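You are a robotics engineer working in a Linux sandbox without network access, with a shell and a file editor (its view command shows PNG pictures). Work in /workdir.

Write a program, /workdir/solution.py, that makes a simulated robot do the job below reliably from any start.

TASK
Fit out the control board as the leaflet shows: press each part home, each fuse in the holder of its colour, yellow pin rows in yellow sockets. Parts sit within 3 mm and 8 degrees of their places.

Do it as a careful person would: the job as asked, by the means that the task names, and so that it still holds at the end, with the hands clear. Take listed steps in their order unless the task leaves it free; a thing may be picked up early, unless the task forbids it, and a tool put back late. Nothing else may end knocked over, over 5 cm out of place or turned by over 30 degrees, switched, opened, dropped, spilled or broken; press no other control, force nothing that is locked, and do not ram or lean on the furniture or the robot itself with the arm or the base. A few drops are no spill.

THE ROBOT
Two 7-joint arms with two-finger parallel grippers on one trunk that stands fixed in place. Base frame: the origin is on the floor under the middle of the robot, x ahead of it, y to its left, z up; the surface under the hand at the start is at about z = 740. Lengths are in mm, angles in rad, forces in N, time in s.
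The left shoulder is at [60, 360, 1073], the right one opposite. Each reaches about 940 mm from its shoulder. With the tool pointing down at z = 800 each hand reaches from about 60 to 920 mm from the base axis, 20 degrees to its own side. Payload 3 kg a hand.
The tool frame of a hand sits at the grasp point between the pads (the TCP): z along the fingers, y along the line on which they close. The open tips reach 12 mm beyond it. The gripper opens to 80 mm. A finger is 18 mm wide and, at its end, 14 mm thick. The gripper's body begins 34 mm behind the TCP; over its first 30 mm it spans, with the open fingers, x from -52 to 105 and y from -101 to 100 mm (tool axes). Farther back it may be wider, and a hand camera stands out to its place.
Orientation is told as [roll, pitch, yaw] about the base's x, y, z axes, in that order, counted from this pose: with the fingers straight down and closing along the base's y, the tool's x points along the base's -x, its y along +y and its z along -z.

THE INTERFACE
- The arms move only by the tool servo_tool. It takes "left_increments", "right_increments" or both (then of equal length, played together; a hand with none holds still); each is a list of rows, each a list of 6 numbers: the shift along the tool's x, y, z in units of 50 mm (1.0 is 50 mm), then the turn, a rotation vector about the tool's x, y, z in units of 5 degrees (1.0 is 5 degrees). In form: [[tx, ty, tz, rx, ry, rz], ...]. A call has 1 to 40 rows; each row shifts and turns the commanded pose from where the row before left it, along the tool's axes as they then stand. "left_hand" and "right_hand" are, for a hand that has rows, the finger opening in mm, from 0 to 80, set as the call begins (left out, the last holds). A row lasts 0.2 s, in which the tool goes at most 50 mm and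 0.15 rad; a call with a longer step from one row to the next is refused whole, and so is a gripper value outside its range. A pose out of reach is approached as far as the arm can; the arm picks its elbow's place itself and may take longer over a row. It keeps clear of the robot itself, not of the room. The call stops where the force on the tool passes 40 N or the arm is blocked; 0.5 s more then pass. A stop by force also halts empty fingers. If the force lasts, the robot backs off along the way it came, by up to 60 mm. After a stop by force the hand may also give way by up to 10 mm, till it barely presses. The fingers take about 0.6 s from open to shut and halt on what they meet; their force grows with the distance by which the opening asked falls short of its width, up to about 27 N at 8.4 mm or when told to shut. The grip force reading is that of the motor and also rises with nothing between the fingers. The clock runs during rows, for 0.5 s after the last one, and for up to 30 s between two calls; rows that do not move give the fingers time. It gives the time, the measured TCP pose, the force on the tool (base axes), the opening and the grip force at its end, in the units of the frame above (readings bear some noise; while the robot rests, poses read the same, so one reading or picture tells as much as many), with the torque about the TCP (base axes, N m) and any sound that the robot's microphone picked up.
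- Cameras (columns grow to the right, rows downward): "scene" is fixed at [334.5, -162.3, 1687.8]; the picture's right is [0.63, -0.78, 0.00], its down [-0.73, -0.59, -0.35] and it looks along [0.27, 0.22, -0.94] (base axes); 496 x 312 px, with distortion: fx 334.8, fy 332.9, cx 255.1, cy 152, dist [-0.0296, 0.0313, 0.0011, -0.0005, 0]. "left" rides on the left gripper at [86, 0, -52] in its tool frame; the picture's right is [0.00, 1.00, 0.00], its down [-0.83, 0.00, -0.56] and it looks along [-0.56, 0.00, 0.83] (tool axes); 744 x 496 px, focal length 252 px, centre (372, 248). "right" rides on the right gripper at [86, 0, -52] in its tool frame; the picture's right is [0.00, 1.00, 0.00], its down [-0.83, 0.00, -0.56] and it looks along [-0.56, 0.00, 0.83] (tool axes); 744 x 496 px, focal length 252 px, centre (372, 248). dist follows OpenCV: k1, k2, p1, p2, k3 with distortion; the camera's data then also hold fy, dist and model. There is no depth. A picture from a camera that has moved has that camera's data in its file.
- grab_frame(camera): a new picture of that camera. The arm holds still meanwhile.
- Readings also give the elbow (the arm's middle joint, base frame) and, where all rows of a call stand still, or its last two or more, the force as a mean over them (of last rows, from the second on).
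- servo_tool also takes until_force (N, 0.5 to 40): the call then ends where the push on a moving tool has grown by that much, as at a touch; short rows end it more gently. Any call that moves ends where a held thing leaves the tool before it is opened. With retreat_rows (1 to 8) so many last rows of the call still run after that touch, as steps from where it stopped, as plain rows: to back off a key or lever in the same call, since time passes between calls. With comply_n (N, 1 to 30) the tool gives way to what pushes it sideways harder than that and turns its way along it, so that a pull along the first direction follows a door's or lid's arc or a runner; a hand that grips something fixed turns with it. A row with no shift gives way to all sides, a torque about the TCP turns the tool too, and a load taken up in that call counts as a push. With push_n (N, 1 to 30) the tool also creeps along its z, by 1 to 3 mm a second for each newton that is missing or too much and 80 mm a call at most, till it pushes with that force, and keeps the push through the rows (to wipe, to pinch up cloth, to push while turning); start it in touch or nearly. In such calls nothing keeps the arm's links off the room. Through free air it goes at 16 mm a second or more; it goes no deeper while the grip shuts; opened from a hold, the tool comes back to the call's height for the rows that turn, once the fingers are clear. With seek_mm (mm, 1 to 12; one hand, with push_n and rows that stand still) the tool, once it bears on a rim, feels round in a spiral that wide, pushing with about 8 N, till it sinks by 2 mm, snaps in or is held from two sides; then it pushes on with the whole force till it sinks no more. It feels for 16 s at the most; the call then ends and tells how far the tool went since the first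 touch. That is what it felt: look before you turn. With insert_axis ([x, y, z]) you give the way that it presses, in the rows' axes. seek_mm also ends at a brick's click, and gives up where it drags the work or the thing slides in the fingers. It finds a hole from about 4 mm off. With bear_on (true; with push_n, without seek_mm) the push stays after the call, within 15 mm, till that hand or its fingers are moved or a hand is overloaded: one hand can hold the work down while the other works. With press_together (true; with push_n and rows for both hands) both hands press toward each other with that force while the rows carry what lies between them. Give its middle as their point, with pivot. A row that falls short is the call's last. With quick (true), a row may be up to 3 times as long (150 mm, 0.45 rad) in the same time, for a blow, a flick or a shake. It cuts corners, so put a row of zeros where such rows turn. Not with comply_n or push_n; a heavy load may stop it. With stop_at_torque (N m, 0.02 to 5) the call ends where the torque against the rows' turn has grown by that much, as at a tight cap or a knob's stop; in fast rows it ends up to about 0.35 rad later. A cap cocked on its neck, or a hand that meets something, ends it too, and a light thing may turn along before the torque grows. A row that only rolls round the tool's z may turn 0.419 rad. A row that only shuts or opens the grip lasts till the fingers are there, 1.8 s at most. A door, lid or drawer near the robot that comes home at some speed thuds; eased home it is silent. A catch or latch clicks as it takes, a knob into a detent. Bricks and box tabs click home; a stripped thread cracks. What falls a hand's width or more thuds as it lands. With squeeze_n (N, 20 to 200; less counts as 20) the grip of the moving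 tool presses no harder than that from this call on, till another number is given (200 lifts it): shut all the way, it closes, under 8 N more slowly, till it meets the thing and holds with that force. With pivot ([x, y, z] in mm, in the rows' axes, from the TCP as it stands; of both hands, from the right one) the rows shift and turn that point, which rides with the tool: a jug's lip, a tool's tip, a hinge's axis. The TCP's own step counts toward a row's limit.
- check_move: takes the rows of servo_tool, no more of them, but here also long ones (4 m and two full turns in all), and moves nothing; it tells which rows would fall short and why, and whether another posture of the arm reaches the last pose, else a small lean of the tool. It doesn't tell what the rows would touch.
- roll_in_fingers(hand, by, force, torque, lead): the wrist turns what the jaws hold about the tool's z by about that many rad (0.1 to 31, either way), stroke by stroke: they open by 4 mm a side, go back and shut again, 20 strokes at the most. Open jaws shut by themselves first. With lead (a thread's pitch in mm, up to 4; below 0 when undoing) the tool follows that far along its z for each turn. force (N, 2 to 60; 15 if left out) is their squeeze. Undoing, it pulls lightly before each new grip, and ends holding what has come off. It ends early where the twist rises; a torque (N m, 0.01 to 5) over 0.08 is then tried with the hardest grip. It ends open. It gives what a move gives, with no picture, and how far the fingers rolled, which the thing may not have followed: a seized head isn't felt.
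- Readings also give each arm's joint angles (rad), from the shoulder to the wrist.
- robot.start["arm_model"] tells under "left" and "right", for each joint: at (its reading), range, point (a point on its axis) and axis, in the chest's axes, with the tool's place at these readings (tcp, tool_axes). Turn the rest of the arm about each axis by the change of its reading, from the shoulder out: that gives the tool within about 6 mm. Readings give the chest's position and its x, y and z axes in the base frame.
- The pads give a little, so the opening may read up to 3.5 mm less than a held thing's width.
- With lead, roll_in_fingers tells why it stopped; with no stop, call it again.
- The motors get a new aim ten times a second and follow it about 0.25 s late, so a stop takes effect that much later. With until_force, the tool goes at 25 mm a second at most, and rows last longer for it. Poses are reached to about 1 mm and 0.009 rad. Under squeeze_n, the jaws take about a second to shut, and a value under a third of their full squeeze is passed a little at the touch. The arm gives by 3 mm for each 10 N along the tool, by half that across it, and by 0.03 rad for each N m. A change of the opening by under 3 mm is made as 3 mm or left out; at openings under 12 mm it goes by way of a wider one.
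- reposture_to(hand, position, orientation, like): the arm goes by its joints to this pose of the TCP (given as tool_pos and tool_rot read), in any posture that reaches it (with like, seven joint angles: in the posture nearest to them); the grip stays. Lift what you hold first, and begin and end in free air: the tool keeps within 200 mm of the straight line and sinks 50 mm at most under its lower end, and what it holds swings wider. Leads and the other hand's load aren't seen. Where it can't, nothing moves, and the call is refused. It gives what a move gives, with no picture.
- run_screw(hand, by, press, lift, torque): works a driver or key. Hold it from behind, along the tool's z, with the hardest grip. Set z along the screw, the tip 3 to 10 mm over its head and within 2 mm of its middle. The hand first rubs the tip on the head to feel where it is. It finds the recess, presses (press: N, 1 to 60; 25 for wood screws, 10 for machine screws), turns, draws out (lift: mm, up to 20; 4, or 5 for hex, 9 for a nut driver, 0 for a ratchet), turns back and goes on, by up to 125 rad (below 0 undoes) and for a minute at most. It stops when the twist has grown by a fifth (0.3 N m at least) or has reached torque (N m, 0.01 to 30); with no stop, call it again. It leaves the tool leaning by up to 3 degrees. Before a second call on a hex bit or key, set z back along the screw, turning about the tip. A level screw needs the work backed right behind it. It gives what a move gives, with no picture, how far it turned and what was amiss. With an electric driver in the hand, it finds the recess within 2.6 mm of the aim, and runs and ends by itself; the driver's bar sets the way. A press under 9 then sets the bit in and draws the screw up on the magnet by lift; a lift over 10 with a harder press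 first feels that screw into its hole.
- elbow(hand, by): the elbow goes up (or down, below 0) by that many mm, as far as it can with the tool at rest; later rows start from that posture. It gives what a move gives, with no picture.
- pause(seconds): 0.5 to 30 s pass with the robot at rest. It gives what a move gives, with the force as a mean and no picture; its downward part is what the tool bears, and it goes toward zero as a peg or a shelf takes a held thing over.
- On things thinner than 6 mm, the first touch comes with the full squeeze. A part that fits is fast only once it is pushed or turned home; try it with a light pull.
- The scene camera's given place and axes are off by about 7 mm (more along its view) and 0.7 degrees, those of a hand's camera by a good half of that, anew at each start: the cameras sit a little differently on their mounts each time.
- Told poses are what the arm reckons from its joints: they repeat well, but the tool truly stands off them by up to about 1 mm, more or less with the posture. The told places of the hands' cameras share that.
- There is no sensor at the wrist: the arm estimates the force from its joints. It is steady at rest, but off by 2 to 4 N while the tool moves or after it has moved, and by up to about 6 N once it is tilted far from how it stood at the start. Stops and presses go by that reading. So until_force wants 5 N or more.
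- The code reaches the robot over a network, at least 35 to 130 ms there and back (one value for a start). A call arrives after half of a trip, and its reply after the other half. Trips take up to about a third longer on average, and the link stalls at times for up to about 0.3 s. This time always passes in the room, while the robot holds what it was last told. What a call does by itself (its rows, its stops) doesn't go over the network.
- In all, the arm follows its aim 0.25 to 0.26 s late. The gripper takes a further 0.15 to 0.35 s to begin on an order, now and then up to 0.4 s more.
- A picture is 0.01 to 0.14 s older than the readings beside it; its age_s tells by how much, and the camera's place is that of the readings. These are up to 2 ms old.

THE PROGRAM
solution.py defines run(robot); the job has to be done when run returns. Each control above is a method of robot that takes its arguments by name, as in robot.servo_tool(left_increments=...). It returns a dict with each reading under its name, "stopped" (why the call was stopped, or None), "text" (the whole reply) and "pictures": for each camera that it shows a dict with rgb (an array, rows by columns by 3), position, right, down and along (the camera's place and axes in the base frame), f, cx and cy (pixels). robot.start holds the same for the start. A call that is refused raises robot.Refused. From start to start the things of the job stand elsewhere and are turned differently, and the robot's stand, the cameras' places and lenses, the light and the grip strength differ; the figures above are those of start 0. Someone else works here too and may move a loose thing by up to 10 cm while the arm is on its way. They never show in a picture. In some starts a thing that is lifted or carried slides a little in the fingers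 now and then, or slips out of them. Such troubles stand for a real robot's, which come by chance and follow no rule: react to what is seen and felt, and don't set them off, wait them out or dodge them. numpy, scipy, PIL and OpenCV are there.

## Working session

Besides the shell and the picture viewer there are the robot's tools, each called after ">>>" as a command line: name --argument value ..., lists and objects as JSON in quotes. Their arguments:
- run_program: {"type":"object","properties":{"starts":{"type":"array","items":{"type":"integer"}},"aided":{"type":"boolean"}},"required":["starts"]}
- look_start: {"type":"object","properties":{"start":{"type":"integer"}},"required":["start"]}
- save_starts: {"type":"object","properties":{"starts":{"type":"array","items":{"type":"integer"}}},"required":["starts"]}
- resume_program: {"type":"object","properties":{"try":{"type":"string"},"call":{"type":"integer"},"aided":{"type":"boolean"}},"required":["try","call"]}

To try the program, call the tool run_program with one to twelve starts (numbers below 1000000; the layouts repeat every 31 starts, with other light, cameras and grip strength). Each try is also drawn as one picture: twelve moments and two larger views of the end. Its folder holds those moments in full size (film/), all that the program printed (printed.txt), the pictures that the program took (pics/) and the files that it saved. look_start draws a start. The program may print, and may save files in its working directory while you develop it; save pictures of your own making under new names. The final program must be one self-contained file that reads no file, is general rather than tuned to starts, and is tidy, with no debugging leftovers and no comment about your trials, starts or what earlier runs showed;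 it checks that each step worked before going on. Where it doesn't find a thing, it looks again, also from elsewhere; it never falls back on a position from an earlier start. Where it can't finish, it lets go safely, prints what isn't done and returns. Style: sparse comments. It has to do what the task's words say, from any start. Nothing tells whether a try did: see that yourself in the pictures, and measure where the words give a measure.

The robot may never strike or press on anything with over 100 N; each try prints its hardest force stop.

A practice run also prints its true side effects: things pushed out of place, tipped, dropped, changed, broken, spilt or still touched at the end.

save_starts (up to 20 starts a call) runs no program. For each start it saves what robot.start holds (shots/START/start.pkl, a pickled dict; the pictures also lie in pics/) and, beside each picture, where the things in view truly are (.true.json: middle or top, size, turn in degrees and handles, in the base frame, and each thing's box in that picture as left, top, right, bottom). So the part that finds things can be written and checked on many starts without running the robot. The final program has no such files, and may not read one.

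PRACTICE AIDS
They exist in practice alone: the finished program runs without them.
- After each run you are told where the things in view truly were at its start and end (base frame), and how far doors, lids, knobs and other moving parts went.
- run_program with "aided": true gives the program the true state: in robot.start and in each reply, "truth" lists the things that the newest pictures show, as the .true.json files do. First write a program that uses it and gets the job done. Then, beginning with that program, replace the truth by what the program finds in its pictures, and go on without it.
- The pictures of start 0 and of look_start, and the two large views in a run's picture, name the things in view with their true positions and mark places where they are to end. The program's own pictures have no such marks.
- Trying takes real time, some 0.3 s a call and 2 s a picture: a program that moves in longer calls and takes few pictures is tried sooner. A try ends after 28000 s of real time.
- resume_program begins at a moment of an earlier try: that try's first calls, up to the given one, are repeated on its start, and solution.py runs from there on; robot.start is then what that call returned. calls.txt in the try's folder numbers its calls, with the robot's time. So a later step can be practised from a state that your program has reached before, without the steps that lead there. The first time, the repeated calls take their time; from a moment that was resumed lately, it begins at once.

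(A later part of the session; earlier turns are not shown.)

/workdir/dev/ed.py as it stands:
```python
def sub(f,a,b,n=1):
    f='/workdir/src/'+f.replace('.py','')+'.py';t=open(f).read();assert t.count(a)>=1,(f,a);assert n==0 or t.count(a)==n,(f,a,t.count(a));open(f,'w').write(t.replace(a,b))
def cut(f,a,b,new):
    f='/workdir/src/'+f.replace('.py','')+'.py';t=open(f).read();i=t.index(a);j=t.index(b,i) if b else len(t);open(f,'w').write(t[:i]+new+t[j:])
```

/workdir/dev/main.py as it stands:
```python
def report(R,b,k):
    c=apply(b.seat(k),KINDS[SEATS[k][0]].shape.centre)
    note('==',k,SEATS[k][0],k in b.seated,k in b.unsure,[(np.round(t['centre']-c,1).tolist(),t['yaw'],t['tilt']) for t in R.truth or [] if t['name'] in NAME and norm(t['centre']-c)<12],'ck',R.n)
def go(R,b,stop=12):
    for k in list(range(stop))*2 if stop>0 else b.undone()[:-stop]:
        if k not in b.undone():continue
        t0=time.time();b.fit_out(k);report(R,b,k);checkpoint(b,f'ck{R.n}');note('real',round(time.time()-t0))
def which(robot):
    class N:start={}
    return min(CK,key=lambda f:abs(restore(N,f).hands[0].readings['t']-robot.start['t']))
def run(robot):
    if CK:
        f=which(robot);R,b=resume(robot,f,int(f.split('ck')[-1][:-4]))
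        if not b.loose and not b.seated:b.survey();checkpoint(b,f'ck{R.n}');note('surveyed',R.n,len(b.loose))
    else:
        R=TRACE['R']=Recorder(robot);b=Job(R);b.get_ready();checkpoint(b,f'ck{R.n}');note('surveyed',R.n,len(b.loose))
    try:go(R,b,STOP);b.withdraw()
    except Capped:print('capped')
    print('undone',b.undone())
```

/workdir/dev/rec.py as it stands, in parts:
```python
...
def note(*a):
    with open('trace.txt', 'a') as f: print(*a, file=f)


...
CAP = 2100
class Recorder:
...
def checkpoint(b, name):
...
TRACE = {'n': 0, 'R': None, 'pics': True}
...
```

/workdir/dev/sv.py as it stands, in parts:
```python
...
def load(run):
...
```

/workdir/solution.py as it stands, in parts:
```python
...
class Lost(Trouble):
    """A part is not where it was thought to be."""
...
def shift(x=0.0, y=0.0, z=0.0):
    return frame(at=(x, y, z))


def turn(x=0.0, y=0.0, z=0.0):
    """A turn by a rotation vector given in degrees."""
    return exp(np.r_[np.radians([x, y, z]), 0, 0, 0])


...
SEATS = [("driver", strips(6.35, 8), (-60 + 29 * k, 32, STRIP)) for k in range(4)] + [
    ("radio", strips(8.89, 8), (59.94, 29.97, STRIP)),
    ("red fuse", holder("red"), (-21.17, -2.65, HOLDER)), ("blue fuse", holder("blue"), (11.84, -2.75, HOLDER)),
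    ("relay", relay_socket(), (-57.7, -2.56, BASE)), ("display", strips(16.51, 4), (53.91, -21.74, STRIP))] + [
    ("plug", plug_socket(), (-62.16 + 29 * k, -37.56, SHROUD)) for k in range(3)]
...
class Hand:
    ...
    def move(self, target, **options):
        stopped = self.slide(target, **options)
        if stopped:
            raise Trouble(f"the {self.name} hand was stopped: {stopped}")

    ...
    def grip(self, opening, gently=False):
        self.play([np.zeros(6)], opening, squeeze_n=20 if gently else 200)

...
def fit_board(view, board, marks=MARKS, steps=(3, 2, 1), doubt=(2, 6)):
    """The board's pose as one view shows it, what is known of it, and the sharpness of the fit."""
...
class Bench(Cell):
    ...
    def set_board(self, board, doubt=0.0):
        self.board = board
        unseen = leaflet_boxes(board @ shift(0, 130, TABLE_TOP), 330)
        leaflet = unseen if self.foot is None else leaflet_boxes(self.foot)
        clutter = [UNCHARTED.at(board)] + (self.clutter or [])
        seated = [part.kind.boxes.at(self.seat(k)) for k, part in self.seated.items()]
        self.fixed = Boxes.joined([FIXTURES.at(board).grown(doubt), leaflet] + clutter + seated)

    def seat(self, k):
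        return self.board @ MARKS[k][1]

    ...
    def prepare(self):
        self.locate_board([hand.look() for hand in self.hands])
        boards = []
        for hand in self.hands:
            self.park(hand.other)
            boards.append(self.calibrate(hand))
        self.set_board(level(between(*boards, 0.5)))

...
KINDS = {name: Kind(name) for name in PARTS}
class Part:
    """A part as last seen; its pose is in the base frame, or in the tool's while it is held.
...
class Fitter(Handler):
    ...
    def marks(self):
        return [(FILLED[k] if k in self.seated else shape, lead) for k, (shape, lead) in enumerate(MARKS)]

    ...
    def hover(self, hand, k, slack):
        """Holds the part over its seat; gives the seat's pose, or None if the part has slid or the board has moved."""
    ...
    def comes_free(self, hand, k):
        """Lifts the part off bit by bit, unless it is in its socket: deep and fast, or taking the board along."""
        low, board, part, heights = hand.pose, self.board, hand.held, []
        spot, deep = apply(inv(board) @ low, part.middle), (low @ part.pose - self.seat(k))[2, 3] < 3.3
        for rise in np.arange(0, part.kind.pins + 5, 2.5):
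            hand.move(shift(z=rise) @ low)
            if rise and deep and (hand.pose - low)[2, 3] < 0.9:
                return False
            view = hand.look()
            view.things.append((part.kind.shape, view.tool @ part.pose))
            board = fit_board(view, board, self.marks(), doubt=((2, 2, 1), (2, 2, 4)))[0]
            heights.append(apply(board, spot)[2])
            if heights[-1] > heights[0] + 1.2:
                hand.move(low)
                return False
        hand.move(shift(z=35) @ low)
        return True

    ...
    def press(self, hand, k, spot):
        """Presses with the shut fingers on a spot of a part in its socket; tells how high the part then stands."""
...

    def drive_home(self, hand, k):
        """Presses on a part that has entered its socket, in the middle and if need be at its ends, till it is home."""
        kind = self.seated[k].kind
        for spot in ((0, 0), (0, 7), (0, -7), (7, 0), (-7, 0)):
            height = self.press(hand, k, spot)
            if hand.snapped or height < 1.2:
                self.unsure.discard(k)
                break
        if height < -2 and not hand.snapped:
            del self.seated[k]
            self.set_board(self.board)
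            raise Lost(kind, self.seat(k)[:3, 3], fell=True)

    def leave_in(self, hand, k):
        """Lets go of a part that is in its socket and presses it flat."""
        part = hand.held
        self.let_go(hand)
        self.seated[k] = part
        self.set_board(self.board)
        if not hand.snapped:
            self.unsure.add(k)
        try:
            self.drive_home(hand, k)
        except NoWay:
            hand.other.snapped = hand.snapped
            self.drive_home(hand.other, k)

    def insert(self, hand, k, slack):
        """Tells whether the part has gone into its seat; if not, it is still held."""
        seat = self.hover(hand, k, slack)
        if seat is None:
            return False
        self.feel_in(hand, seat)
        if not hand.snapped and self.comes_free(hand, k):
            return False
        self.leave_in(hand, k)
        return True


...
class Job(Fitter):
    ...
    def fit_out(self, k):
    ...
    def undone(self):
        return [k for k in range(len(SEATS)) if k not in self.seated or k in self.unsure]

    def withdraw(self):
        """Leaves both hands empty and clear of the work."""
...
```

```bash
cd /workdir && cat src/60_bench.py src/55_calibrate.py; cat dev/rec.py; cat build.sh
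```

```text
# ---------------------------------------------------------------- getting to know the bench

FLOORS = Boxes.spanning((-900, 900, -420, 700, -200, TABLE_TOP), (-270, 270, -110, 110, -200, KIT_TOP),
                        (-88, 88, -63, 63, -200, 0))
FIXTURES = Boxes.joined(
    [FLOORS, Boxes.spanning(*((x * 78, x * 97, y * 49, y * 73, KIT_TOP, 1.5) for x in (-1, 1) for y in (-1, 1)))]
    + [Boxes.around(shape).at(lead) for shape, lead in NESTS + MARKS[:len(SEATS)]])
UNCHARTED = Boxes.spanning(*((side * 410, side * 700, -200, 200, TABLE_TOP, TABLE_TOP + 110) for side in (-1, 1)))
LEAFLET_LEAN = 35
ASIDE = 0, -50, 50


def leaflet_boxes(foot, half=215):
    """The room of a leaflet that leans back from a foot line along x."""
    return Boxes.spanning((-half, half, 0, 120, -20, 330)).at(foot @ turn(x=-LEAFLET_LEAN))


def white_balance(view, board):
    """The gains that make the table in front of the kit board grey."""
    table = view.sample(lattice(board @ shift(z=TABLE_TOP), np.arange(-330, 330, 5), np.arange(-260, -140, 5))) + 1
    tint = np.nanmedian((table / table.mean(2, keepdims=True)).reshape(-1, 3), 0)
    return 1 / np.clip(np.nan_to_num(tint, nan=1), 0.8, 1.25)


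class Bench(Cell):
    """Finds the board, sets the cameras right and learns what stands around."""

    def __init__(self, robot):
        super().__init__(robot)
        self.seated, self.foot, self.clutter = {}, None, None
        self.tried, self.inspected, self.empty, self.unsure = [], [], [], set()
        self.surveys = self.nudges = 0

    def set_board(self, board, doubt=0.0):
        self.board = board
        unseen = leaflet_boxes(board @ shift(0, 130, TABLE_TOP), 330)
        leaflet = unseen if self.foot is None else leaflet_boxes(self.foot)
        clutter = [UNCHARTED.at(board)] + (self.clutter or [])
        seated = [part.kind.boxes.at(self.seat(k)) for k, part in self.seated.items()]
        self.fixed = Boxes.joined([FIXTURES.at(board).grown(doubt), leaflet] + clutter + seated)

    def seat(self, k):
        return self.board @ MARKS[k][1]

    def things(self, without=None):
        known = [(shape, self.board @ lead) for shape, lead in [(TRAY, np.eye(4))] + NESTS + MARKS]
        known += [(part.kind.shape, self.seat(k)) for k, part in self.seated.items()]
        return known + [(part.kind.shape, part.pose) for part in self.loose if part is not without]

    def glance(self, hand, point, distance, yaw, lean):
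        """Looks at a point from about there; None if the hand cannot get near such a pose."""
        changes = np.array(list(product((0, 15, 35, 70), (0, -25, 25, -55, 55), (0, -10, 12, 26, 40))))
        poses = [hand.facing(point, distance + d, yaw + y, lean + tip) for d, y, tip in changes]
        if self.choose(hand, poses, abs(changes) @ (0.04, 0.04, 0.06)) is not None:
            return hand.look()

    def locate_board(self, views):
        for attempt, hand in enumerate(self.hands * 3):
            board, score = find_board(views, (640, 0), 280, 3)
            if score > 0.35:
                return self.set_board(board, 15)
            self.park(hand.other)
            view = self.glance(hand, (620, hand.side * 60 * attempt, TABLE), 380, 0, 25)
            views = [view] if view else views
        raise Trouble("the board is not to be seen")

    def calibrate(self, hand):
        """Sets a hand's camera by its fingers and by the board; gives the board's pose as this arm finds it."""
        hand.grip(46)
        views = [self.glance(hand, apply(self.board, (-150 * hand.side, -250, TABLE_TOP)), 210, 0, 5) or hand.look()]
        hand.grip(14)
        views.append(hand.look())
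        hand.gain = hand.gain * white_balance(views[0], self.board)
        starts = [shift(a / 2, b, a * 0.87) for a, b in product((-5, 0, 5), (-4, 0, 4))]
        hand.mount = inv(sight_fingers(hand, views, starts)) @ hand.mount
        hand.grip(0)
        sightings, board, side = [], self.board, hand.side
        for distance, yaw, lean in ((190, 0, 10), (150, -55 * side, 28), (140, 0, 34), (145, 0, 5), (150, 60, 26),
                                    (150, 110, 22), (170, 30, 18), (170, -30, 18), (210, 0, 25)):
            view = self.glance(hand, board[:3, 3], distance, yaw, lean) if len(sightings) < 6 else None
            if view is None:
                continue
            seen, information, sharp = fit_board(view, board) if sightings else (board, None, 0)
            if sharp < 0.15:
                seen, information, sharp = fit_board(view, find_board([view], board[:3, 3], 50, 2)[0])
            if sharp > 0.15:
                if len(sightings) == 1:
                    hand.blur = min((0.35, 0.5, 0.7, 0.9, 1.2, 1.5), key=lambda blur: misfit_at(view, seen, blur))
                sightings.append((view.tool, inv(view.pose) @ seen, whitener(information, 0.1, 0.3)))
                board = seen if len(sightings) == 1 else board
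                self.set_board(board, 3)
        if len(sightings) < 3:
            raise Trouble(f"the {hand.name} camera does not make out the board")
        hand.mount, board = hand_eye(hand, sightings, board)
        return board

    def prepare(self):
        self.locate_board([hand.look() for hand in self.hands])
        boards = []
        for hand in self.hands:
            self.park(hand.other)
            boards.append(self.calibrate(hand))
        self.set_board(level(between(*boards, 0.5)))

    def sweep(self, hand, count):
        """Views of the half of the bench on this hand's side; later sweeps reach farther and look from other sides."""
        self.park(hand.other)
        hand.grip(0)
        spots = [(40, -90, -20, 8), (160, -90, 20, 8), (280, -80, -10, 8), (280, 100, 25, 22), (170, 110, -25, 22),
                 (50, 120, 20, 22)]
        if count:
            front = TABLE_EDGE + 110 - self.board[0, 3]
            spots = [(290, front, 0, 8), (90, front, 0, 8)] + spots + [(30, 0, 0, 5)]
        views = [self.glance(hand, apply(self.board, (-x * hand.side, y, KIT_TOP)), 185,
                             -(yaw + ASIDE[count % 3]) * hand.side, lean) for x, y, yaw, lean in spots]
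        return [view for view in views if view]


# ---------------------------------------------------------------- the board and the cameras

def board_patches(view, board, marks, step=1):
    patches = []
    for shape, lead in marks:
        pose = board @ lead
        if view.sees(apply(pose, shape.centre)):
            near = [(s, board @ p) for s, p in marks if p is not lead and norm(p[:3, 3] - lead[:3, 3]) < 42]
            patches.append(Patch(view, shape, apply(pose, shape.verts), 6 * step, step, 4 if step == 1 else 2,
                                 near + view.things, strict=0.05 if step == 1 else 0.5, lead=lead))
    return [patch for patch in patches if not patch.empty]


def finger_patches(view, tool, width, step=1, things=()):
    corners = list(product((0, 19), (-11, 12), (-9, 9)))
    pair = fingers(width)
    return [Patch(view, shape, apply(tool @ lead, corners), 5 * step, step, 4 if step == 1 else 2,
                  [(shape, tool @ pair[1 - k][1]), *things][width > 20:], strict=0.05 if step == 1 else 0.5, lead=lead)
            for k, (shape, lead) in enumerate(pair)]


def whitener(information, degrees, mm):
    """Weights for the error of a pose measured in pictures, which is never below the given floor."""
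    spread = 9 * inv(information + stiffness(30, 100)) + inv(stiffness(degrees, mm))
    return np.linalg.cholesky(inv(spread)).T


def find_board(views, around, reach, cell):
    """Matches a coloured plan of the board, at any turn, with views laid flat; gives a pose and its score."""
    plan = np.full((126, 176, 3), 40, np.float32)
    plan[8:118, 8:168] = PAINT["board"]
    for _, prisms, at in SEATS:
        for outline, low, high, paint in prisms:
            if high > low:
                corners = np.round(np.add(outline, at[:2]) + (87.5, 62.5)).astype(np.int32)
                cv2.fillConvexPoly(plan, corners, PAINT[paint])
    plan = blurred(chroma(cv2.resize(plan, (176 // cell, 126 // cell), interpolation=cv2.INTER_AREA)), 1)
    steps, best = np.arange(-reach - 90, reach + 90, cell), (-1, None)
    maps = [chroma(blurred(view.image, 1)) for view in views]
    for yaw in range(0, 360, 4):
        plane = shift(*around[:2], TABLE - TABLE_TOP + 3) @ turn(z=yaw)
        score = 0
        for view, colours in zip(views, maps):
            flat = np.nan_to_num(view.sample(lattice(plane, steps, steps), colours))
            flat[::2, ::2] += 0.02
            score = score + cv2.dilate(cv2.matchTemplate(flat, plan, cv2.TM_CCOEFF_NORMED), np.ones((len(views),) * 2))
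        _, top, _, (u, v) = cv2.minMaxLoc(score / len(views))
        if top > best[0]:
            best = top, plane @ shift(steps[u] + 88 - cell / 2, steps[v] + 63 - cell / 2, -3)
    return best[::-1]


def fit_board(view, board, marks=MARKS, steps=(3, 2, 1), doubt=(2, 6)):
    """The board's pose as one view shows it, what is known of it, and the sharpness of the fit."""
    prior = board, stiffness(*doubt)
    for step in steps:
        patches = board_patches(view, board, marks, step)
        if len(patches) < 4:
            return board, np.zeros((6, 6)), 0.0
        board, _, information = fit(patches, board, prior)
    return board, information, sharpness(patches, board)


def sight_fingers(hand, views, starts):
    """Where the fingers stand in the tool's frame, by views that show them at some openings."""
    def patches(tool, step):
        return [patch for view in views for patch in finger_patches(view, tool, view.width, step)]

    for view in views:
        view.pose, view.blur = hand.mount, hand.blur
    prior = np.eye(4), stiffness(0.001, 6)
    tried = [fit(patches(start, 3), start, prior, rounds=5)[0] for start in starts]
    tool = max(tried, key=lambda tool: sum(patch.gain(tool) for patch in patches(tool, 2)))
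    for step in (2, 1):
        tool = fit(patches(tool, step), tool, prior)[0]
    return placed(np.eye(4), tool[:3, 3])


def hand_eye(hand, sightings, board):
    """The camera's mount and the level board that agree with sightings: tool pose, board in the camera, weights."""
    def misfit(x):
        mount, pose = exp(x[:6]) @ hand.mount, board @ exp(x[6:])
        errors = [weights @ log(inv(tool @ mount @ seen) @ pose) for tool, seen, weights in sightings]
        return np.r_[np.ravel(errors), x[:3] / 0.008, x[3:6] / 1.5, pose[2, :2] / 0.0007]

    x = least_squares(misfit, np.zeros(12), loss="soft_l1").x
    return exp(x[:6]) @ hand.mount, board @ exp(x[6:])


def misfit_at(view, board, blur):
    view.blur = blur
    return sum(patch.compare(board, False)[0] for patch in board_patches(view, board, MARKS))


import pickle, time, os, sys
np.set_printoptions(precision=2, suppress=True, linewidth=170, legacy='1.25')
NAME={'stepper driver':'driver','radio module':'radio','display module':'display','red blade fuse':'red fuse','blue blade fuse':'blue fuse','heater relay':'relay','terminal plug':'plug'}
def dg(v):return np.r_[np.degrees(v[:3]),v[3:6]]


def note(*a):
    with open('trace.txt', 'a') as f: print(*a, file=f)


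class Capped(BaseException): pass


CAP = 2100


class Recorder:
    def __init__(s, robot):
        s.r = robot; s.start = robot.start; s.Refused = robot.Refused; s.n = 0; s.truth = robot.start.get('truth'); s.last = robot.start

    def __getattr__(s, name):
        if name.startswith('__'): raise AttributeError(name)
        def f(**k):
            s.n += 1
            if s.n > CAP: raise Capped()
            try: r = getattr(s.r, name)(**k)
            except s.Refused as e:
                s.n -= 1
                with open('log.txt', 'a') as f: f.write(f'-- REFUSED {name} {e}\n')
                raise
            with open('log.txt', 'a') as f:
                short = {a: (np.round(np.sum(v, 0) * (50, 50, 50, 5, 5, 5), 2).tolist(), len(v)) if 'incr' in a else np.round(v, 2).tolist() if isinstance(v, list) else v for a, v in k.items()}
                f.write(f'## {s.n} {name} {short}\n' + r['text'] + '\n')
            if r.get('stopped') and 'until_force' not in k or 'heard' in r['text'] and 'snap' not in r['text']: note(s.n, '!!', name, r.get('stopped'), [l for l in r['text'].splitlines() if 'heard' in l])
            s.truth = r.get('truth') or s.truth; s.last = r
            return r
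        return f


def checkpoint(b, name):
    class P(pickle.Pickler):
        def persistent_id(s, o):
            if isinstance(o, Recorder): return 'R'
            if isinstance(o, Kind): return 'K' + o.name
            if isinstance(o, type) and globals().get(o.__name__) is o and o.__module__ == Kind.__module__: return 'G' + o.__name__
    with open(name + '.pkl', 'wb') as f: P(f, 2).dump([(type(o), o.__dict__) for o in [b]][0] if 0 else b)


def restore(R, path):
    class U(pickle.Unpickler):
        def persistent_load(s, i): return R if i == 'R' else KINDS[i[1:]] if i[0] == 'K' else globals()[i[1:]]
    b = U(open(path, 'rb')).load()
    b.hands[0].readings.update(R.start)
    for h in b.hands: h.showings = []
    for key, v in dict(inspected=[np.zeros(3)], empty=[], surveys=1, unsure=set()).items(): b.__dict__.setdefault(key, v)
    for p in b.loose: p.__dict__.setdefault('lead', 0)
    return b


def picture(views, things, name, at, size=70, sc=4):
    out = []
    for v in views:
        u = v.project(at).astype(int); lo = u - size
        im = np.pad(v.image, ((300, 300), (300, 300), (0, 0)))[lo[1] + 300:lo[1] + 300 + 2 * size, lo[0] + 300:lo[0] + 300 + 2 * size]
        if im.shape[:2] != (2 * size,) * 2: continue
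        im = cv2.resize(np.clip(255 * (np.maximum(im, 0) / 255) ** .8, 0, 255).astype('u1')[..., ::-1], None, fx=sc, fy=sc, interpolation=cv2.INTER_CUBIC)
        for shape, pose in things:
            uv = (v.project(apply(pose, shape.verts)) - lo) * sc - .5; eye = apply(inv(pose), v.pose[:3, 3])
            lab = np.zeros(im.shape[:2], np.uint16)
            for k in shape.order(eye): cv2.fillConvexPoly(lab, uv[shape.faces[k]].round().astype('i4'), int(k) + 1)
            e = np.zeros(lab.shape, bool); e[1:] |= lab[1:] != lab[:-1]; e[:, 1:] |= lab[:, 1:] != lab[:, :-1]
            im[e] = im[e] * .45 + np.array([140, 0, 140])
        out.append(im)
    if out: cv2.imwrite(name + '.png', np.hstack(out))


TRACE = {'n': 0, 'R': None, 'pics': True}


def trace(tag, *a, views=None, things=(), at=None):
    R = TRACE['R']; n = R.n if R else 0; err = []; t = None
    if R and R.truth and views and tag not in ('seat', 'risen'):
        shape, pose = things[0]; c = apply(pose, shape.centre) - TRACE.get('off', 0)
        t = min((t for t in R.truth if t['name'] in NAME), key=lambda t: norm(t['centre'] - c), default=None)
        if t and norm(t['centre'] - c) < 15:
            d = t['centre'] - c; s = unit(c - views[0].pose[:3, 3]); y = views[0].pose[:3, 0]
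            err = ['| true', np.round([d @ s, d @ y, d @ np.cross(s, y)], 1), round(t['tilt'] - np.degrees(np.arccos(pose[2, 2].clip(-1, 1))), 1)]
    if tag == 'TROUBLE' and not isinstance(a[0], Trouble): import traceback; note(traceback.format_exc())
    note(n, tag, *[round(float(x), 2) if isinstance(x, (float, np.floating)) else x for x in a], *err)
    if views and TRACE['pics']:
        at = apply(things[0][1], things[0][0].centre) if at is None else at
        if tag != 'prior': picture(views, things, f'p{n:04d}_{tag}', at, 60, 3)
        kind = [k for k, v in KINDS.items() if v.shape is things[0][0]]
        with open(f'v{n:04d}_{tag}.pkl', 'wb') as f:
            pickle.dump(dict(views=[dict(im=v.image.astype('f2') if tag not in ('prior', 'seat') else None, pose=v.pose, f=v.focal, blur=v.blur, tool=v.tool, width=v.width) for v in views],
                             poses=[p for _, p in things], kind=kind, truth=t, off=TRACE.get('off'), args=[x for x in a if not isinstance(x, Exception)]), f)


def resume(robot, path, n):
    R = TRACE['R'] = Recorder(robot); R.n = n
    return R, restore(R, path)
#!/bin/sh
# build.sh [dev files...]: solution.py = src/*.py + the given files
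cat src/*.py "$@" > solution.py
```

>>> save_starts --starts '[4647]'

```text
shots/4647: start.pkl, pics/000_scene.true.json, pics/000_right.true.json, pics/000_left.true.json
```

```bash
cd /workdir && export OMP_NUM_THREADS=1 && python3 - <<'E'
exec(open('/workdir/dev/ed.py').read())
cut('85_seating','    def drive_home(self','    def leave_in(self','''    def drive_home(self, hand, k):
        """Presses on a part that has entered its socket, in the middle and if need be at its ends, till it is home.

        One that stays high is jammed askew, and counts as loose again."""
        for spot in ((0, 0), (0, 7), (0, -7), (7, 0), (-7, 0)):
            height = self.press(hand, k, spot)
            if hand.snapped or height < 1.2:
                break
        self.unsure.discard(k)
        if not hand.snapped and not -2 < height < 1.2:
            kind, self.jammed = self.seated.pop(k).kind, height > 0
            self.set_board(self.board)
            raise Lost(kind, self.seat(k)[:3, 3])

''')
sub('85_seating','if rise and deep and (hand.pose - low)','if rise and deep and not self.jammed and (hand.pose - low)')
sub('85_seating','''        seat = self.hover(hand, k, slack)
''','''        seat, self.jammed = self.hover(hand, k, slack), False
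''')
sub('60_bench','self.seated, self.foot, self.clutter = {}, None, None','self.seated, self.foot, self.clutter, self.jammed = {}, None, None, False')
E
cat > dev/e_cock.py <<'E'
def run(robot):
    R = TRACE['R'] = Recorder(robot); R.n = 1092
    now = robot.start
    R.start = pickle.load(open('/workdir/shots/4647/start.pkl', 'rb'))
    b = Job(R)
    b.hands[0].readings.update(now)
    for h in b.hands: h.aim = h.pose
    left = b.hands[0]
    left.grip(left.width + 8); left.move(left.pose @ shift(z=-60))
    b.set_board(shift(604, 60, 766.2) @ turn(z=-90))
    b.seated = {k: Part(KINDS[SEATS[k][0]], np.eye(4)) for k in range(12)}
    old = fit_board.__defaults__
    fit_board.__defaults__ = ([m for k, m in enumerate(b.marks()) if k != 11],) + old[1:]
    b.set_board(b.board, 5)
    b.locate_board = lambda views: None
    b.prepare()
    fit_board.__defaults__ = old
    del b.locate_board
    b.unsure = {11}
    note('prepared', b.board[:3, 3]); checkpoint(b, f'ck{R.n}')
    global CAP; CAP = R.n + 450
    try: b.fit_out(11); report(R, b, 11); b.withdraw()
    except Capped: print('capped')
    print('undone', b.undone())
E
sed -n 1,60p src/50_cell.py; ./build.sh dev/rec.py dev/main.py dev/e_cock.py; python3 -m py_compile solution.py
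```

```text
# ---------------------------------------------------------------- getting about

TABLE, TABLE_EDGE = 740.0, 280.0
SWING_ROOM = 14.0
LUMP = Boxes.spanning((-16, 16, -16, 16, -6, 20))


class Cell:
    """The two hands and all that they have to keep clear of."""

    def __init__(self, robot):
        readings = dict(robot.start)
        self.hands = left, right = [Hand(robot, name, readings) for name in HANDS]
        left.other, right.other = right, left
        self.fixed = Boxes.spanning((200, 1400, -900, 900, 600, TABLE + 170), (790, 1400, -900, 900, 600, TABLE + 290))
        self.board, self.loose, self.unknown = None, [], []

    def scenery(self, without=None):
        return Boxes.joined([self.fixed] + [part.kind.boxes.at(part.pose) for part in self.loose if part is not without]
                            + [LUMP.at(shift(*at)) for at in self.unknown])

    def surroundings(self, hand, without=None):
        other = hand.other
        return self.scenery(without) + other.body(other.pose) + other.chain.links(other.joints)[0]

    @staticmethod
    def room(hand, q, obstacles):
        return (hand.body(hand.chain.forward(q)[0]) + hand.chain.links(q)).gap(obstacles)

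    @staticmethod
    def postures(hand, targets, obstacles, near=None):
        """The best posture for each target, and its cost; that is infinite where there is none."""
        near = hand.joints if near is None else near
        seeds = np.r_[[near], hand.seeds]
        q, found = hand.chain.solve(np.repeat(targets, len(seeds), 0), np.tile(seeds, (len(targets), 1)))
        cost = hand.chain.strain(q) + 0.25 * abs(q - near).max(1) + 0.1 * norm(q - near, axis=1)
        cost[~found] = np.inf
        if found.any():
            room = hand.chain.links(q[found]).gap(obstacles)
            cost[found] += np.where(room > 8, (30 - room) / 10, np.inf)
        best = cost.reshape(len(targets), -1).argmin(1) + np.arange(len(targets)) * len(seeds)
        return q[best], cost[best]

    def passable(self, hand, a, b, obstacles):
        share = np.linspace(0, 1, int(abs(b - a) @ (45, 45, 35, 35, 16, 16, 8)) + 3)[:, None]
        q = a + (b - a) * share
        path, room = hand.chain.forward(q)[0][:, :3, 3], self.room(hand, q, obstacles)
        stray = norm(path - path[0] - (path[-1] - path[0]) * share, axis=1).max()
        sag = min(path[0, 2], path[-1, 2]) - path[:, 2].min()
        tight = np.minimum(room[0] + 0.1 * norm(path - path[0], axis=1), room[-1] + 0.1 * norm(path - path[-1], axis=1))
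        return stray < (90 if hand.held else 160) and sag < 40 and (room > np.minimum(tight - 1.5, SWING_ROOM)).all()

    def peril(self, at):
        """How bad it would be if a part slipped out at some points: it may leave the table or land on the board."""
        high = np.maximum(at[..., 2] - TABLE, 0)
        beside = (abs(apply(inv(self.board), at)[..., :2]) - (80, 55)).max(-1)
        return (120 * np.exp(np.minimum(TABLE_EDGE - at[..., 0], 0) / (15 + 0.4 * high)) + high / 60
                + 8 * np.exp(-np.maximum(beside, 0) / (10 + 0.2 * high)))
```

>>> resume_program --try "047_start4647" --call 1092 --aided true

```text
start 4647: the program ran to its end; ended at 2138 s after 195 calls; force stops 0; side effects: none; picture: runs/050_start4647/film.png
truly, at the start (base frame, mm): stepper driver middle [732.0, 33.0, 751.0], turned 21.0 degrees; stepper driver middle [617.0, 259.0, 761.0], turned 169.0 degrees; stepper driver middle [709.0, 383.0, 747.0], turned 154.0 degrees; stepper driver middle [731.0, 1.0, 747.0], turned 96.0 degrees; radio module middle [756.0, 331.0, 747.0], turned -133.0 degrees; display module middle [595.0, 328.0, 754.0], turned 94.0 degrees; red blade fuse middle [705.0, 105.0, 756.0], turned -150.0 degrees; blue blade fuse middle [599.0, -144.0, 756.0], turned -70.0 degrees; heater relay middle [459.0, -113.0, 756.0], turned -91.0 degrees; terminal plug middle [568.0, -175.0, 760.0], turned 73.0 degrees; terminal plug middle [647.0, -138.0, 760.0], turned -117.0 degrees; terminal plug middle [514.0, 99.0, 760.0], turned -159.0 degrees; teal t-shirt middle [592.0, -433.0, 784.0], its own corners (two of the hem, then the upper outer ends) [[601.0, -527.0, 743.0], [573.0, -423.0, 742.0], [721.0, -514.0, 752.0],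 [533.0, -502.0, 741.0]], the middle of its top edge [625.0, -323.0, 745.0], 12% lying open; control board middle [605.0, 60.0, 765.0], turned -90.0 degrees; control kit board middle [605.0, 60.0, 753.0], turned -90.0 degrees; controller leaflet middle [878.0, 31.0, 873.0], turned -85.0 degrees
truly, at the end (base frame, mm): stepper driver middle [636.0, 120.0, 779.0], turned -90.0 degrees; stepper driver middle [636.0, 91.0, 779.0], turned -90.0 degrees; stepper driver middle [636.0, 33.0, 779.0], turned -90.0 degrees; stepper driver middle [636.0, 62.0, 779.0], turned -90.0 degrees; radio module middle [634.0, 0.0, 775.0], turned -90.0 degrees; display module middle [582.0, 6.0, 776.0], turned -90.0 degrees; red blade fuse middle [601.0, 81.0, 779.0], turned 90.0 degrees; blue blade fuse middle [601.0, 48.0, 779.0], turned 90.0 degrees; heater relay middle [601.0, 118.0, 785.0], turned -89.0 degrees; terminal plug middle [566.0, 122.0, 778.0], turned -90.0 degrees; terminal plug middle [566.0, 64.0, 778.0], turned -91.0 degrees; terminal plug middle [566.0, 93.0, 778.0], turned -90.0 degrees; teal t-shirt middle [592.0, -433.0, 784.0], its own corners (two of the hem, then the upper outer ends) [[601.0, -527.0, 743.0], [573.0, -423.0, 742.0], [721.0, -514.0, 752.0], [533.0, -502.0, 741.0]], the middle of its top edge [625.0, -323.0, 745.0], 12% lying open; control board middle [604.0, 60.0, 765.0], turned -90.0 degrees; control kit board middle [604.0, 60.0, 753.0], turned -90.0 degrees
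the plug has to be found anew at [567.  64. 775.]
undone []
```

```bash
cd /workdir && cut -c1-200 runs/049_start4647/trace.txt | grep -v " board " | head -90
```

```text
cut: runs/049_start4647/trace.txt: No such file or directory
```

```bash
cd /workdir && cut -c1-200 runs/050_start4647/trace.txt | grep -v " board " | head -90
```

```text
prepared [604.02  59.85 766.92]
1160 before | true [-5.   0.9  0. ] 23.0
1162 pressed 30.0 [0.11 0.31 5.87] [ 1.8 -1.8 29.8] False
1164 pressed 34.0 [0.11 0.31 5.77] [ 0.8 -0.5 34.5] False
1168 after 6.77 | true [-5.1  0.9 -0.2] 23.0
1172 before | true [-5.1  0.9 -0.3] 23.0
1174 pressed 30.0 [0.74 0.21 6.32] [ 3.4  0.  29.1] False
1176 pressed 34.0 [1.14 0.51 6.22] [ 4.7 -1.8 30.4] False
1180 after 6.82 | true [-5.2  0.9 -0.4] 23.0
1184 before | true [-5.1  0.9 -0.1] 23.0
1186 pressed 30.0 [-0.16 -0.17  5.61] [ 0.9 -2.2 29.7] False
1188 pressed 34.0 [-0.76 -0.47  5.51] [-1.2 -1.  34.4] False
1192 after 6.41 | true [-5.1  1.  -0.1] 22.0
1196 before | true [-5.1  1.  -0.3] 22.0
1198 pressed 30.0 [0.55 0.51 5.94] [ 2.  -2.2 29.1] False
1200 pressed 34.0 [0.35 0.51 5.94] [ 1.6 -1.5 31.6] False
1204 after 6.74 | true [-4.7  1.7  0.1] 23.0
1208 before | true [-5.  -0.6  0.1] 23.0
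1210 pressed 30.0 [0.65 0.3  5.49] [ 2.5 -1.9 29.3] False
1212 pressed 34.0 [0.35 0.4  5.29] [ 2.3 -0.2 33.1] False
1216 after 6.09 | true [-5.1 -0.5  0.1] 23.0
1216 TROUBLE the plug has to be found anew at [567.  64. 775.]
1229 inspect [567.  64. 773.] plug 0.8 198.38 | true [ 1.3 -0.3 -0.7] -0.6
1229 route 11 plug 24.71 left [566.  67. 783.] 23.64 True
1234 hover [0.2  0.95 0.03] 0.61 True | true [ 1.9  0.  -0.2] -0.6
1236 down [ 0.12  0.38 -0.14  0.4  -0.24  0.12] 0.0 [-2.5 -0.9  0.6]
1237 grip 11.6 11.6 25.1 False
1240 risen 0.0 0.0 [-0.53  0.41  0.02  0.23 -0.12  0.12]
1243 risen 0.1 0.09 [-0.48  0.31  0.03  0.29 -0.08  0.26]
1246 risen 6.8 0.32 [-0.57  0.35  0.05  0.26 -0.22  0.43]
1249 risen 8.2 0.21 [-0.57  0.41  0.11  0.25 -0.16  0.31]
1252 risen 10.3 0.03 [-0.31  0.29  0.01  0.18 -0.02  0.32]
1255 risen 12.8 0.26 [-0.44  0.43  0.11  0.25  0.02  0.44]
1262 gauge left [-1.41  0.08  0.99] [-0.57  1.44 -0.14] 0.72 779.36 | true [ 1.   0.4 -0.4] 0.0
1267 check [0.34 0.13 0.27] [ 0.29 -0.6   0.08] -0.97 [14.56 -0.1  11.1 ] | true [ 0.5 -0.1 -0.8] 0.4
1267 seat
1273 push (0, 0) [-0.2   0.06 10.92] [0.76 0.25 3.68] [ 0.35  0.04 -4.09] [ 2.1 -3.3 22.9] True 11.6
1279 before | true [-0.  -0.5 -0. ] 0.0
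1281 pressed 30.0 [ 0.33 -0.22  0.02] [ 1.6 -0.8 29. ] True
1285 after 0.42 | true [-0.  -0.5 -0.1] 2.0
== 11 plug True False [([-0.5, 0.1, 0.0], -91.0, 2)] ck 1285
```

```bash
cd /workdir && export OMP_NUM_THREADS=1 && python3 final.py | grep -v "UNDEFINED top"; cp solution.py final_051.py; cp -r src src_051; diff final_047.py solution.py; python3 -c "
import random
print([l+31*random.randrange(1,300) for l in (0,1,7,9,10,14,16,17,20,22,24,26)])"
```

```text
never read set()
long [] lines 2646 []
1214c1214
<         self.seated, self.foot, self.clutter = {}, None, None
---
>         self.seated, self.foot, self.clutter, self.jammed = {}, None, None, False
2425c2425
<             if rise and deep and (hand.pose - low)[2, 3] < 0.9:
---
>             if rise and deep and not self.jammed and (hand.pose - low)[2, 3] < 0.9:
2471,2472c2471,2473
<         """Presses on a part that has entered its socket, in the middle and if need be at its ends, till it is home."""
<         kind = self.seated[k].kind
---
>         """Presses on a part that has entered its socket, in the middle and if need be at its ends, till it is home.
> 
>         One that stays high is jammed askew, and counts as loose again."""
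2476d2476
<                 self.unsure.discard(k)
2478,2479c2478,2480
<         if height < -2 and not hand.snapped:
<             del self.seated[k]
---
>         self.unsure.discard(k)
>         if not hand.snapped and not -2 < height < 1.2:
>             kind, self.jammed = self.seated.pop(k).kind, height > 0
2481c2482
<             raise Lost(kind, self.seat(k)[:3, 3], fell=True)
---
>             raise Lost(kind, self.seat(k)[:3, 3])
2499c2500
<         seat = self.hover(hand, k, slack)
---
>         seat, self.jammed = self.hover(hand, k, slack), False
[5611, 373, 6083, 4535, 2211, 4633, 884, 7147, 5910, 4672, 3341, 8737]
```

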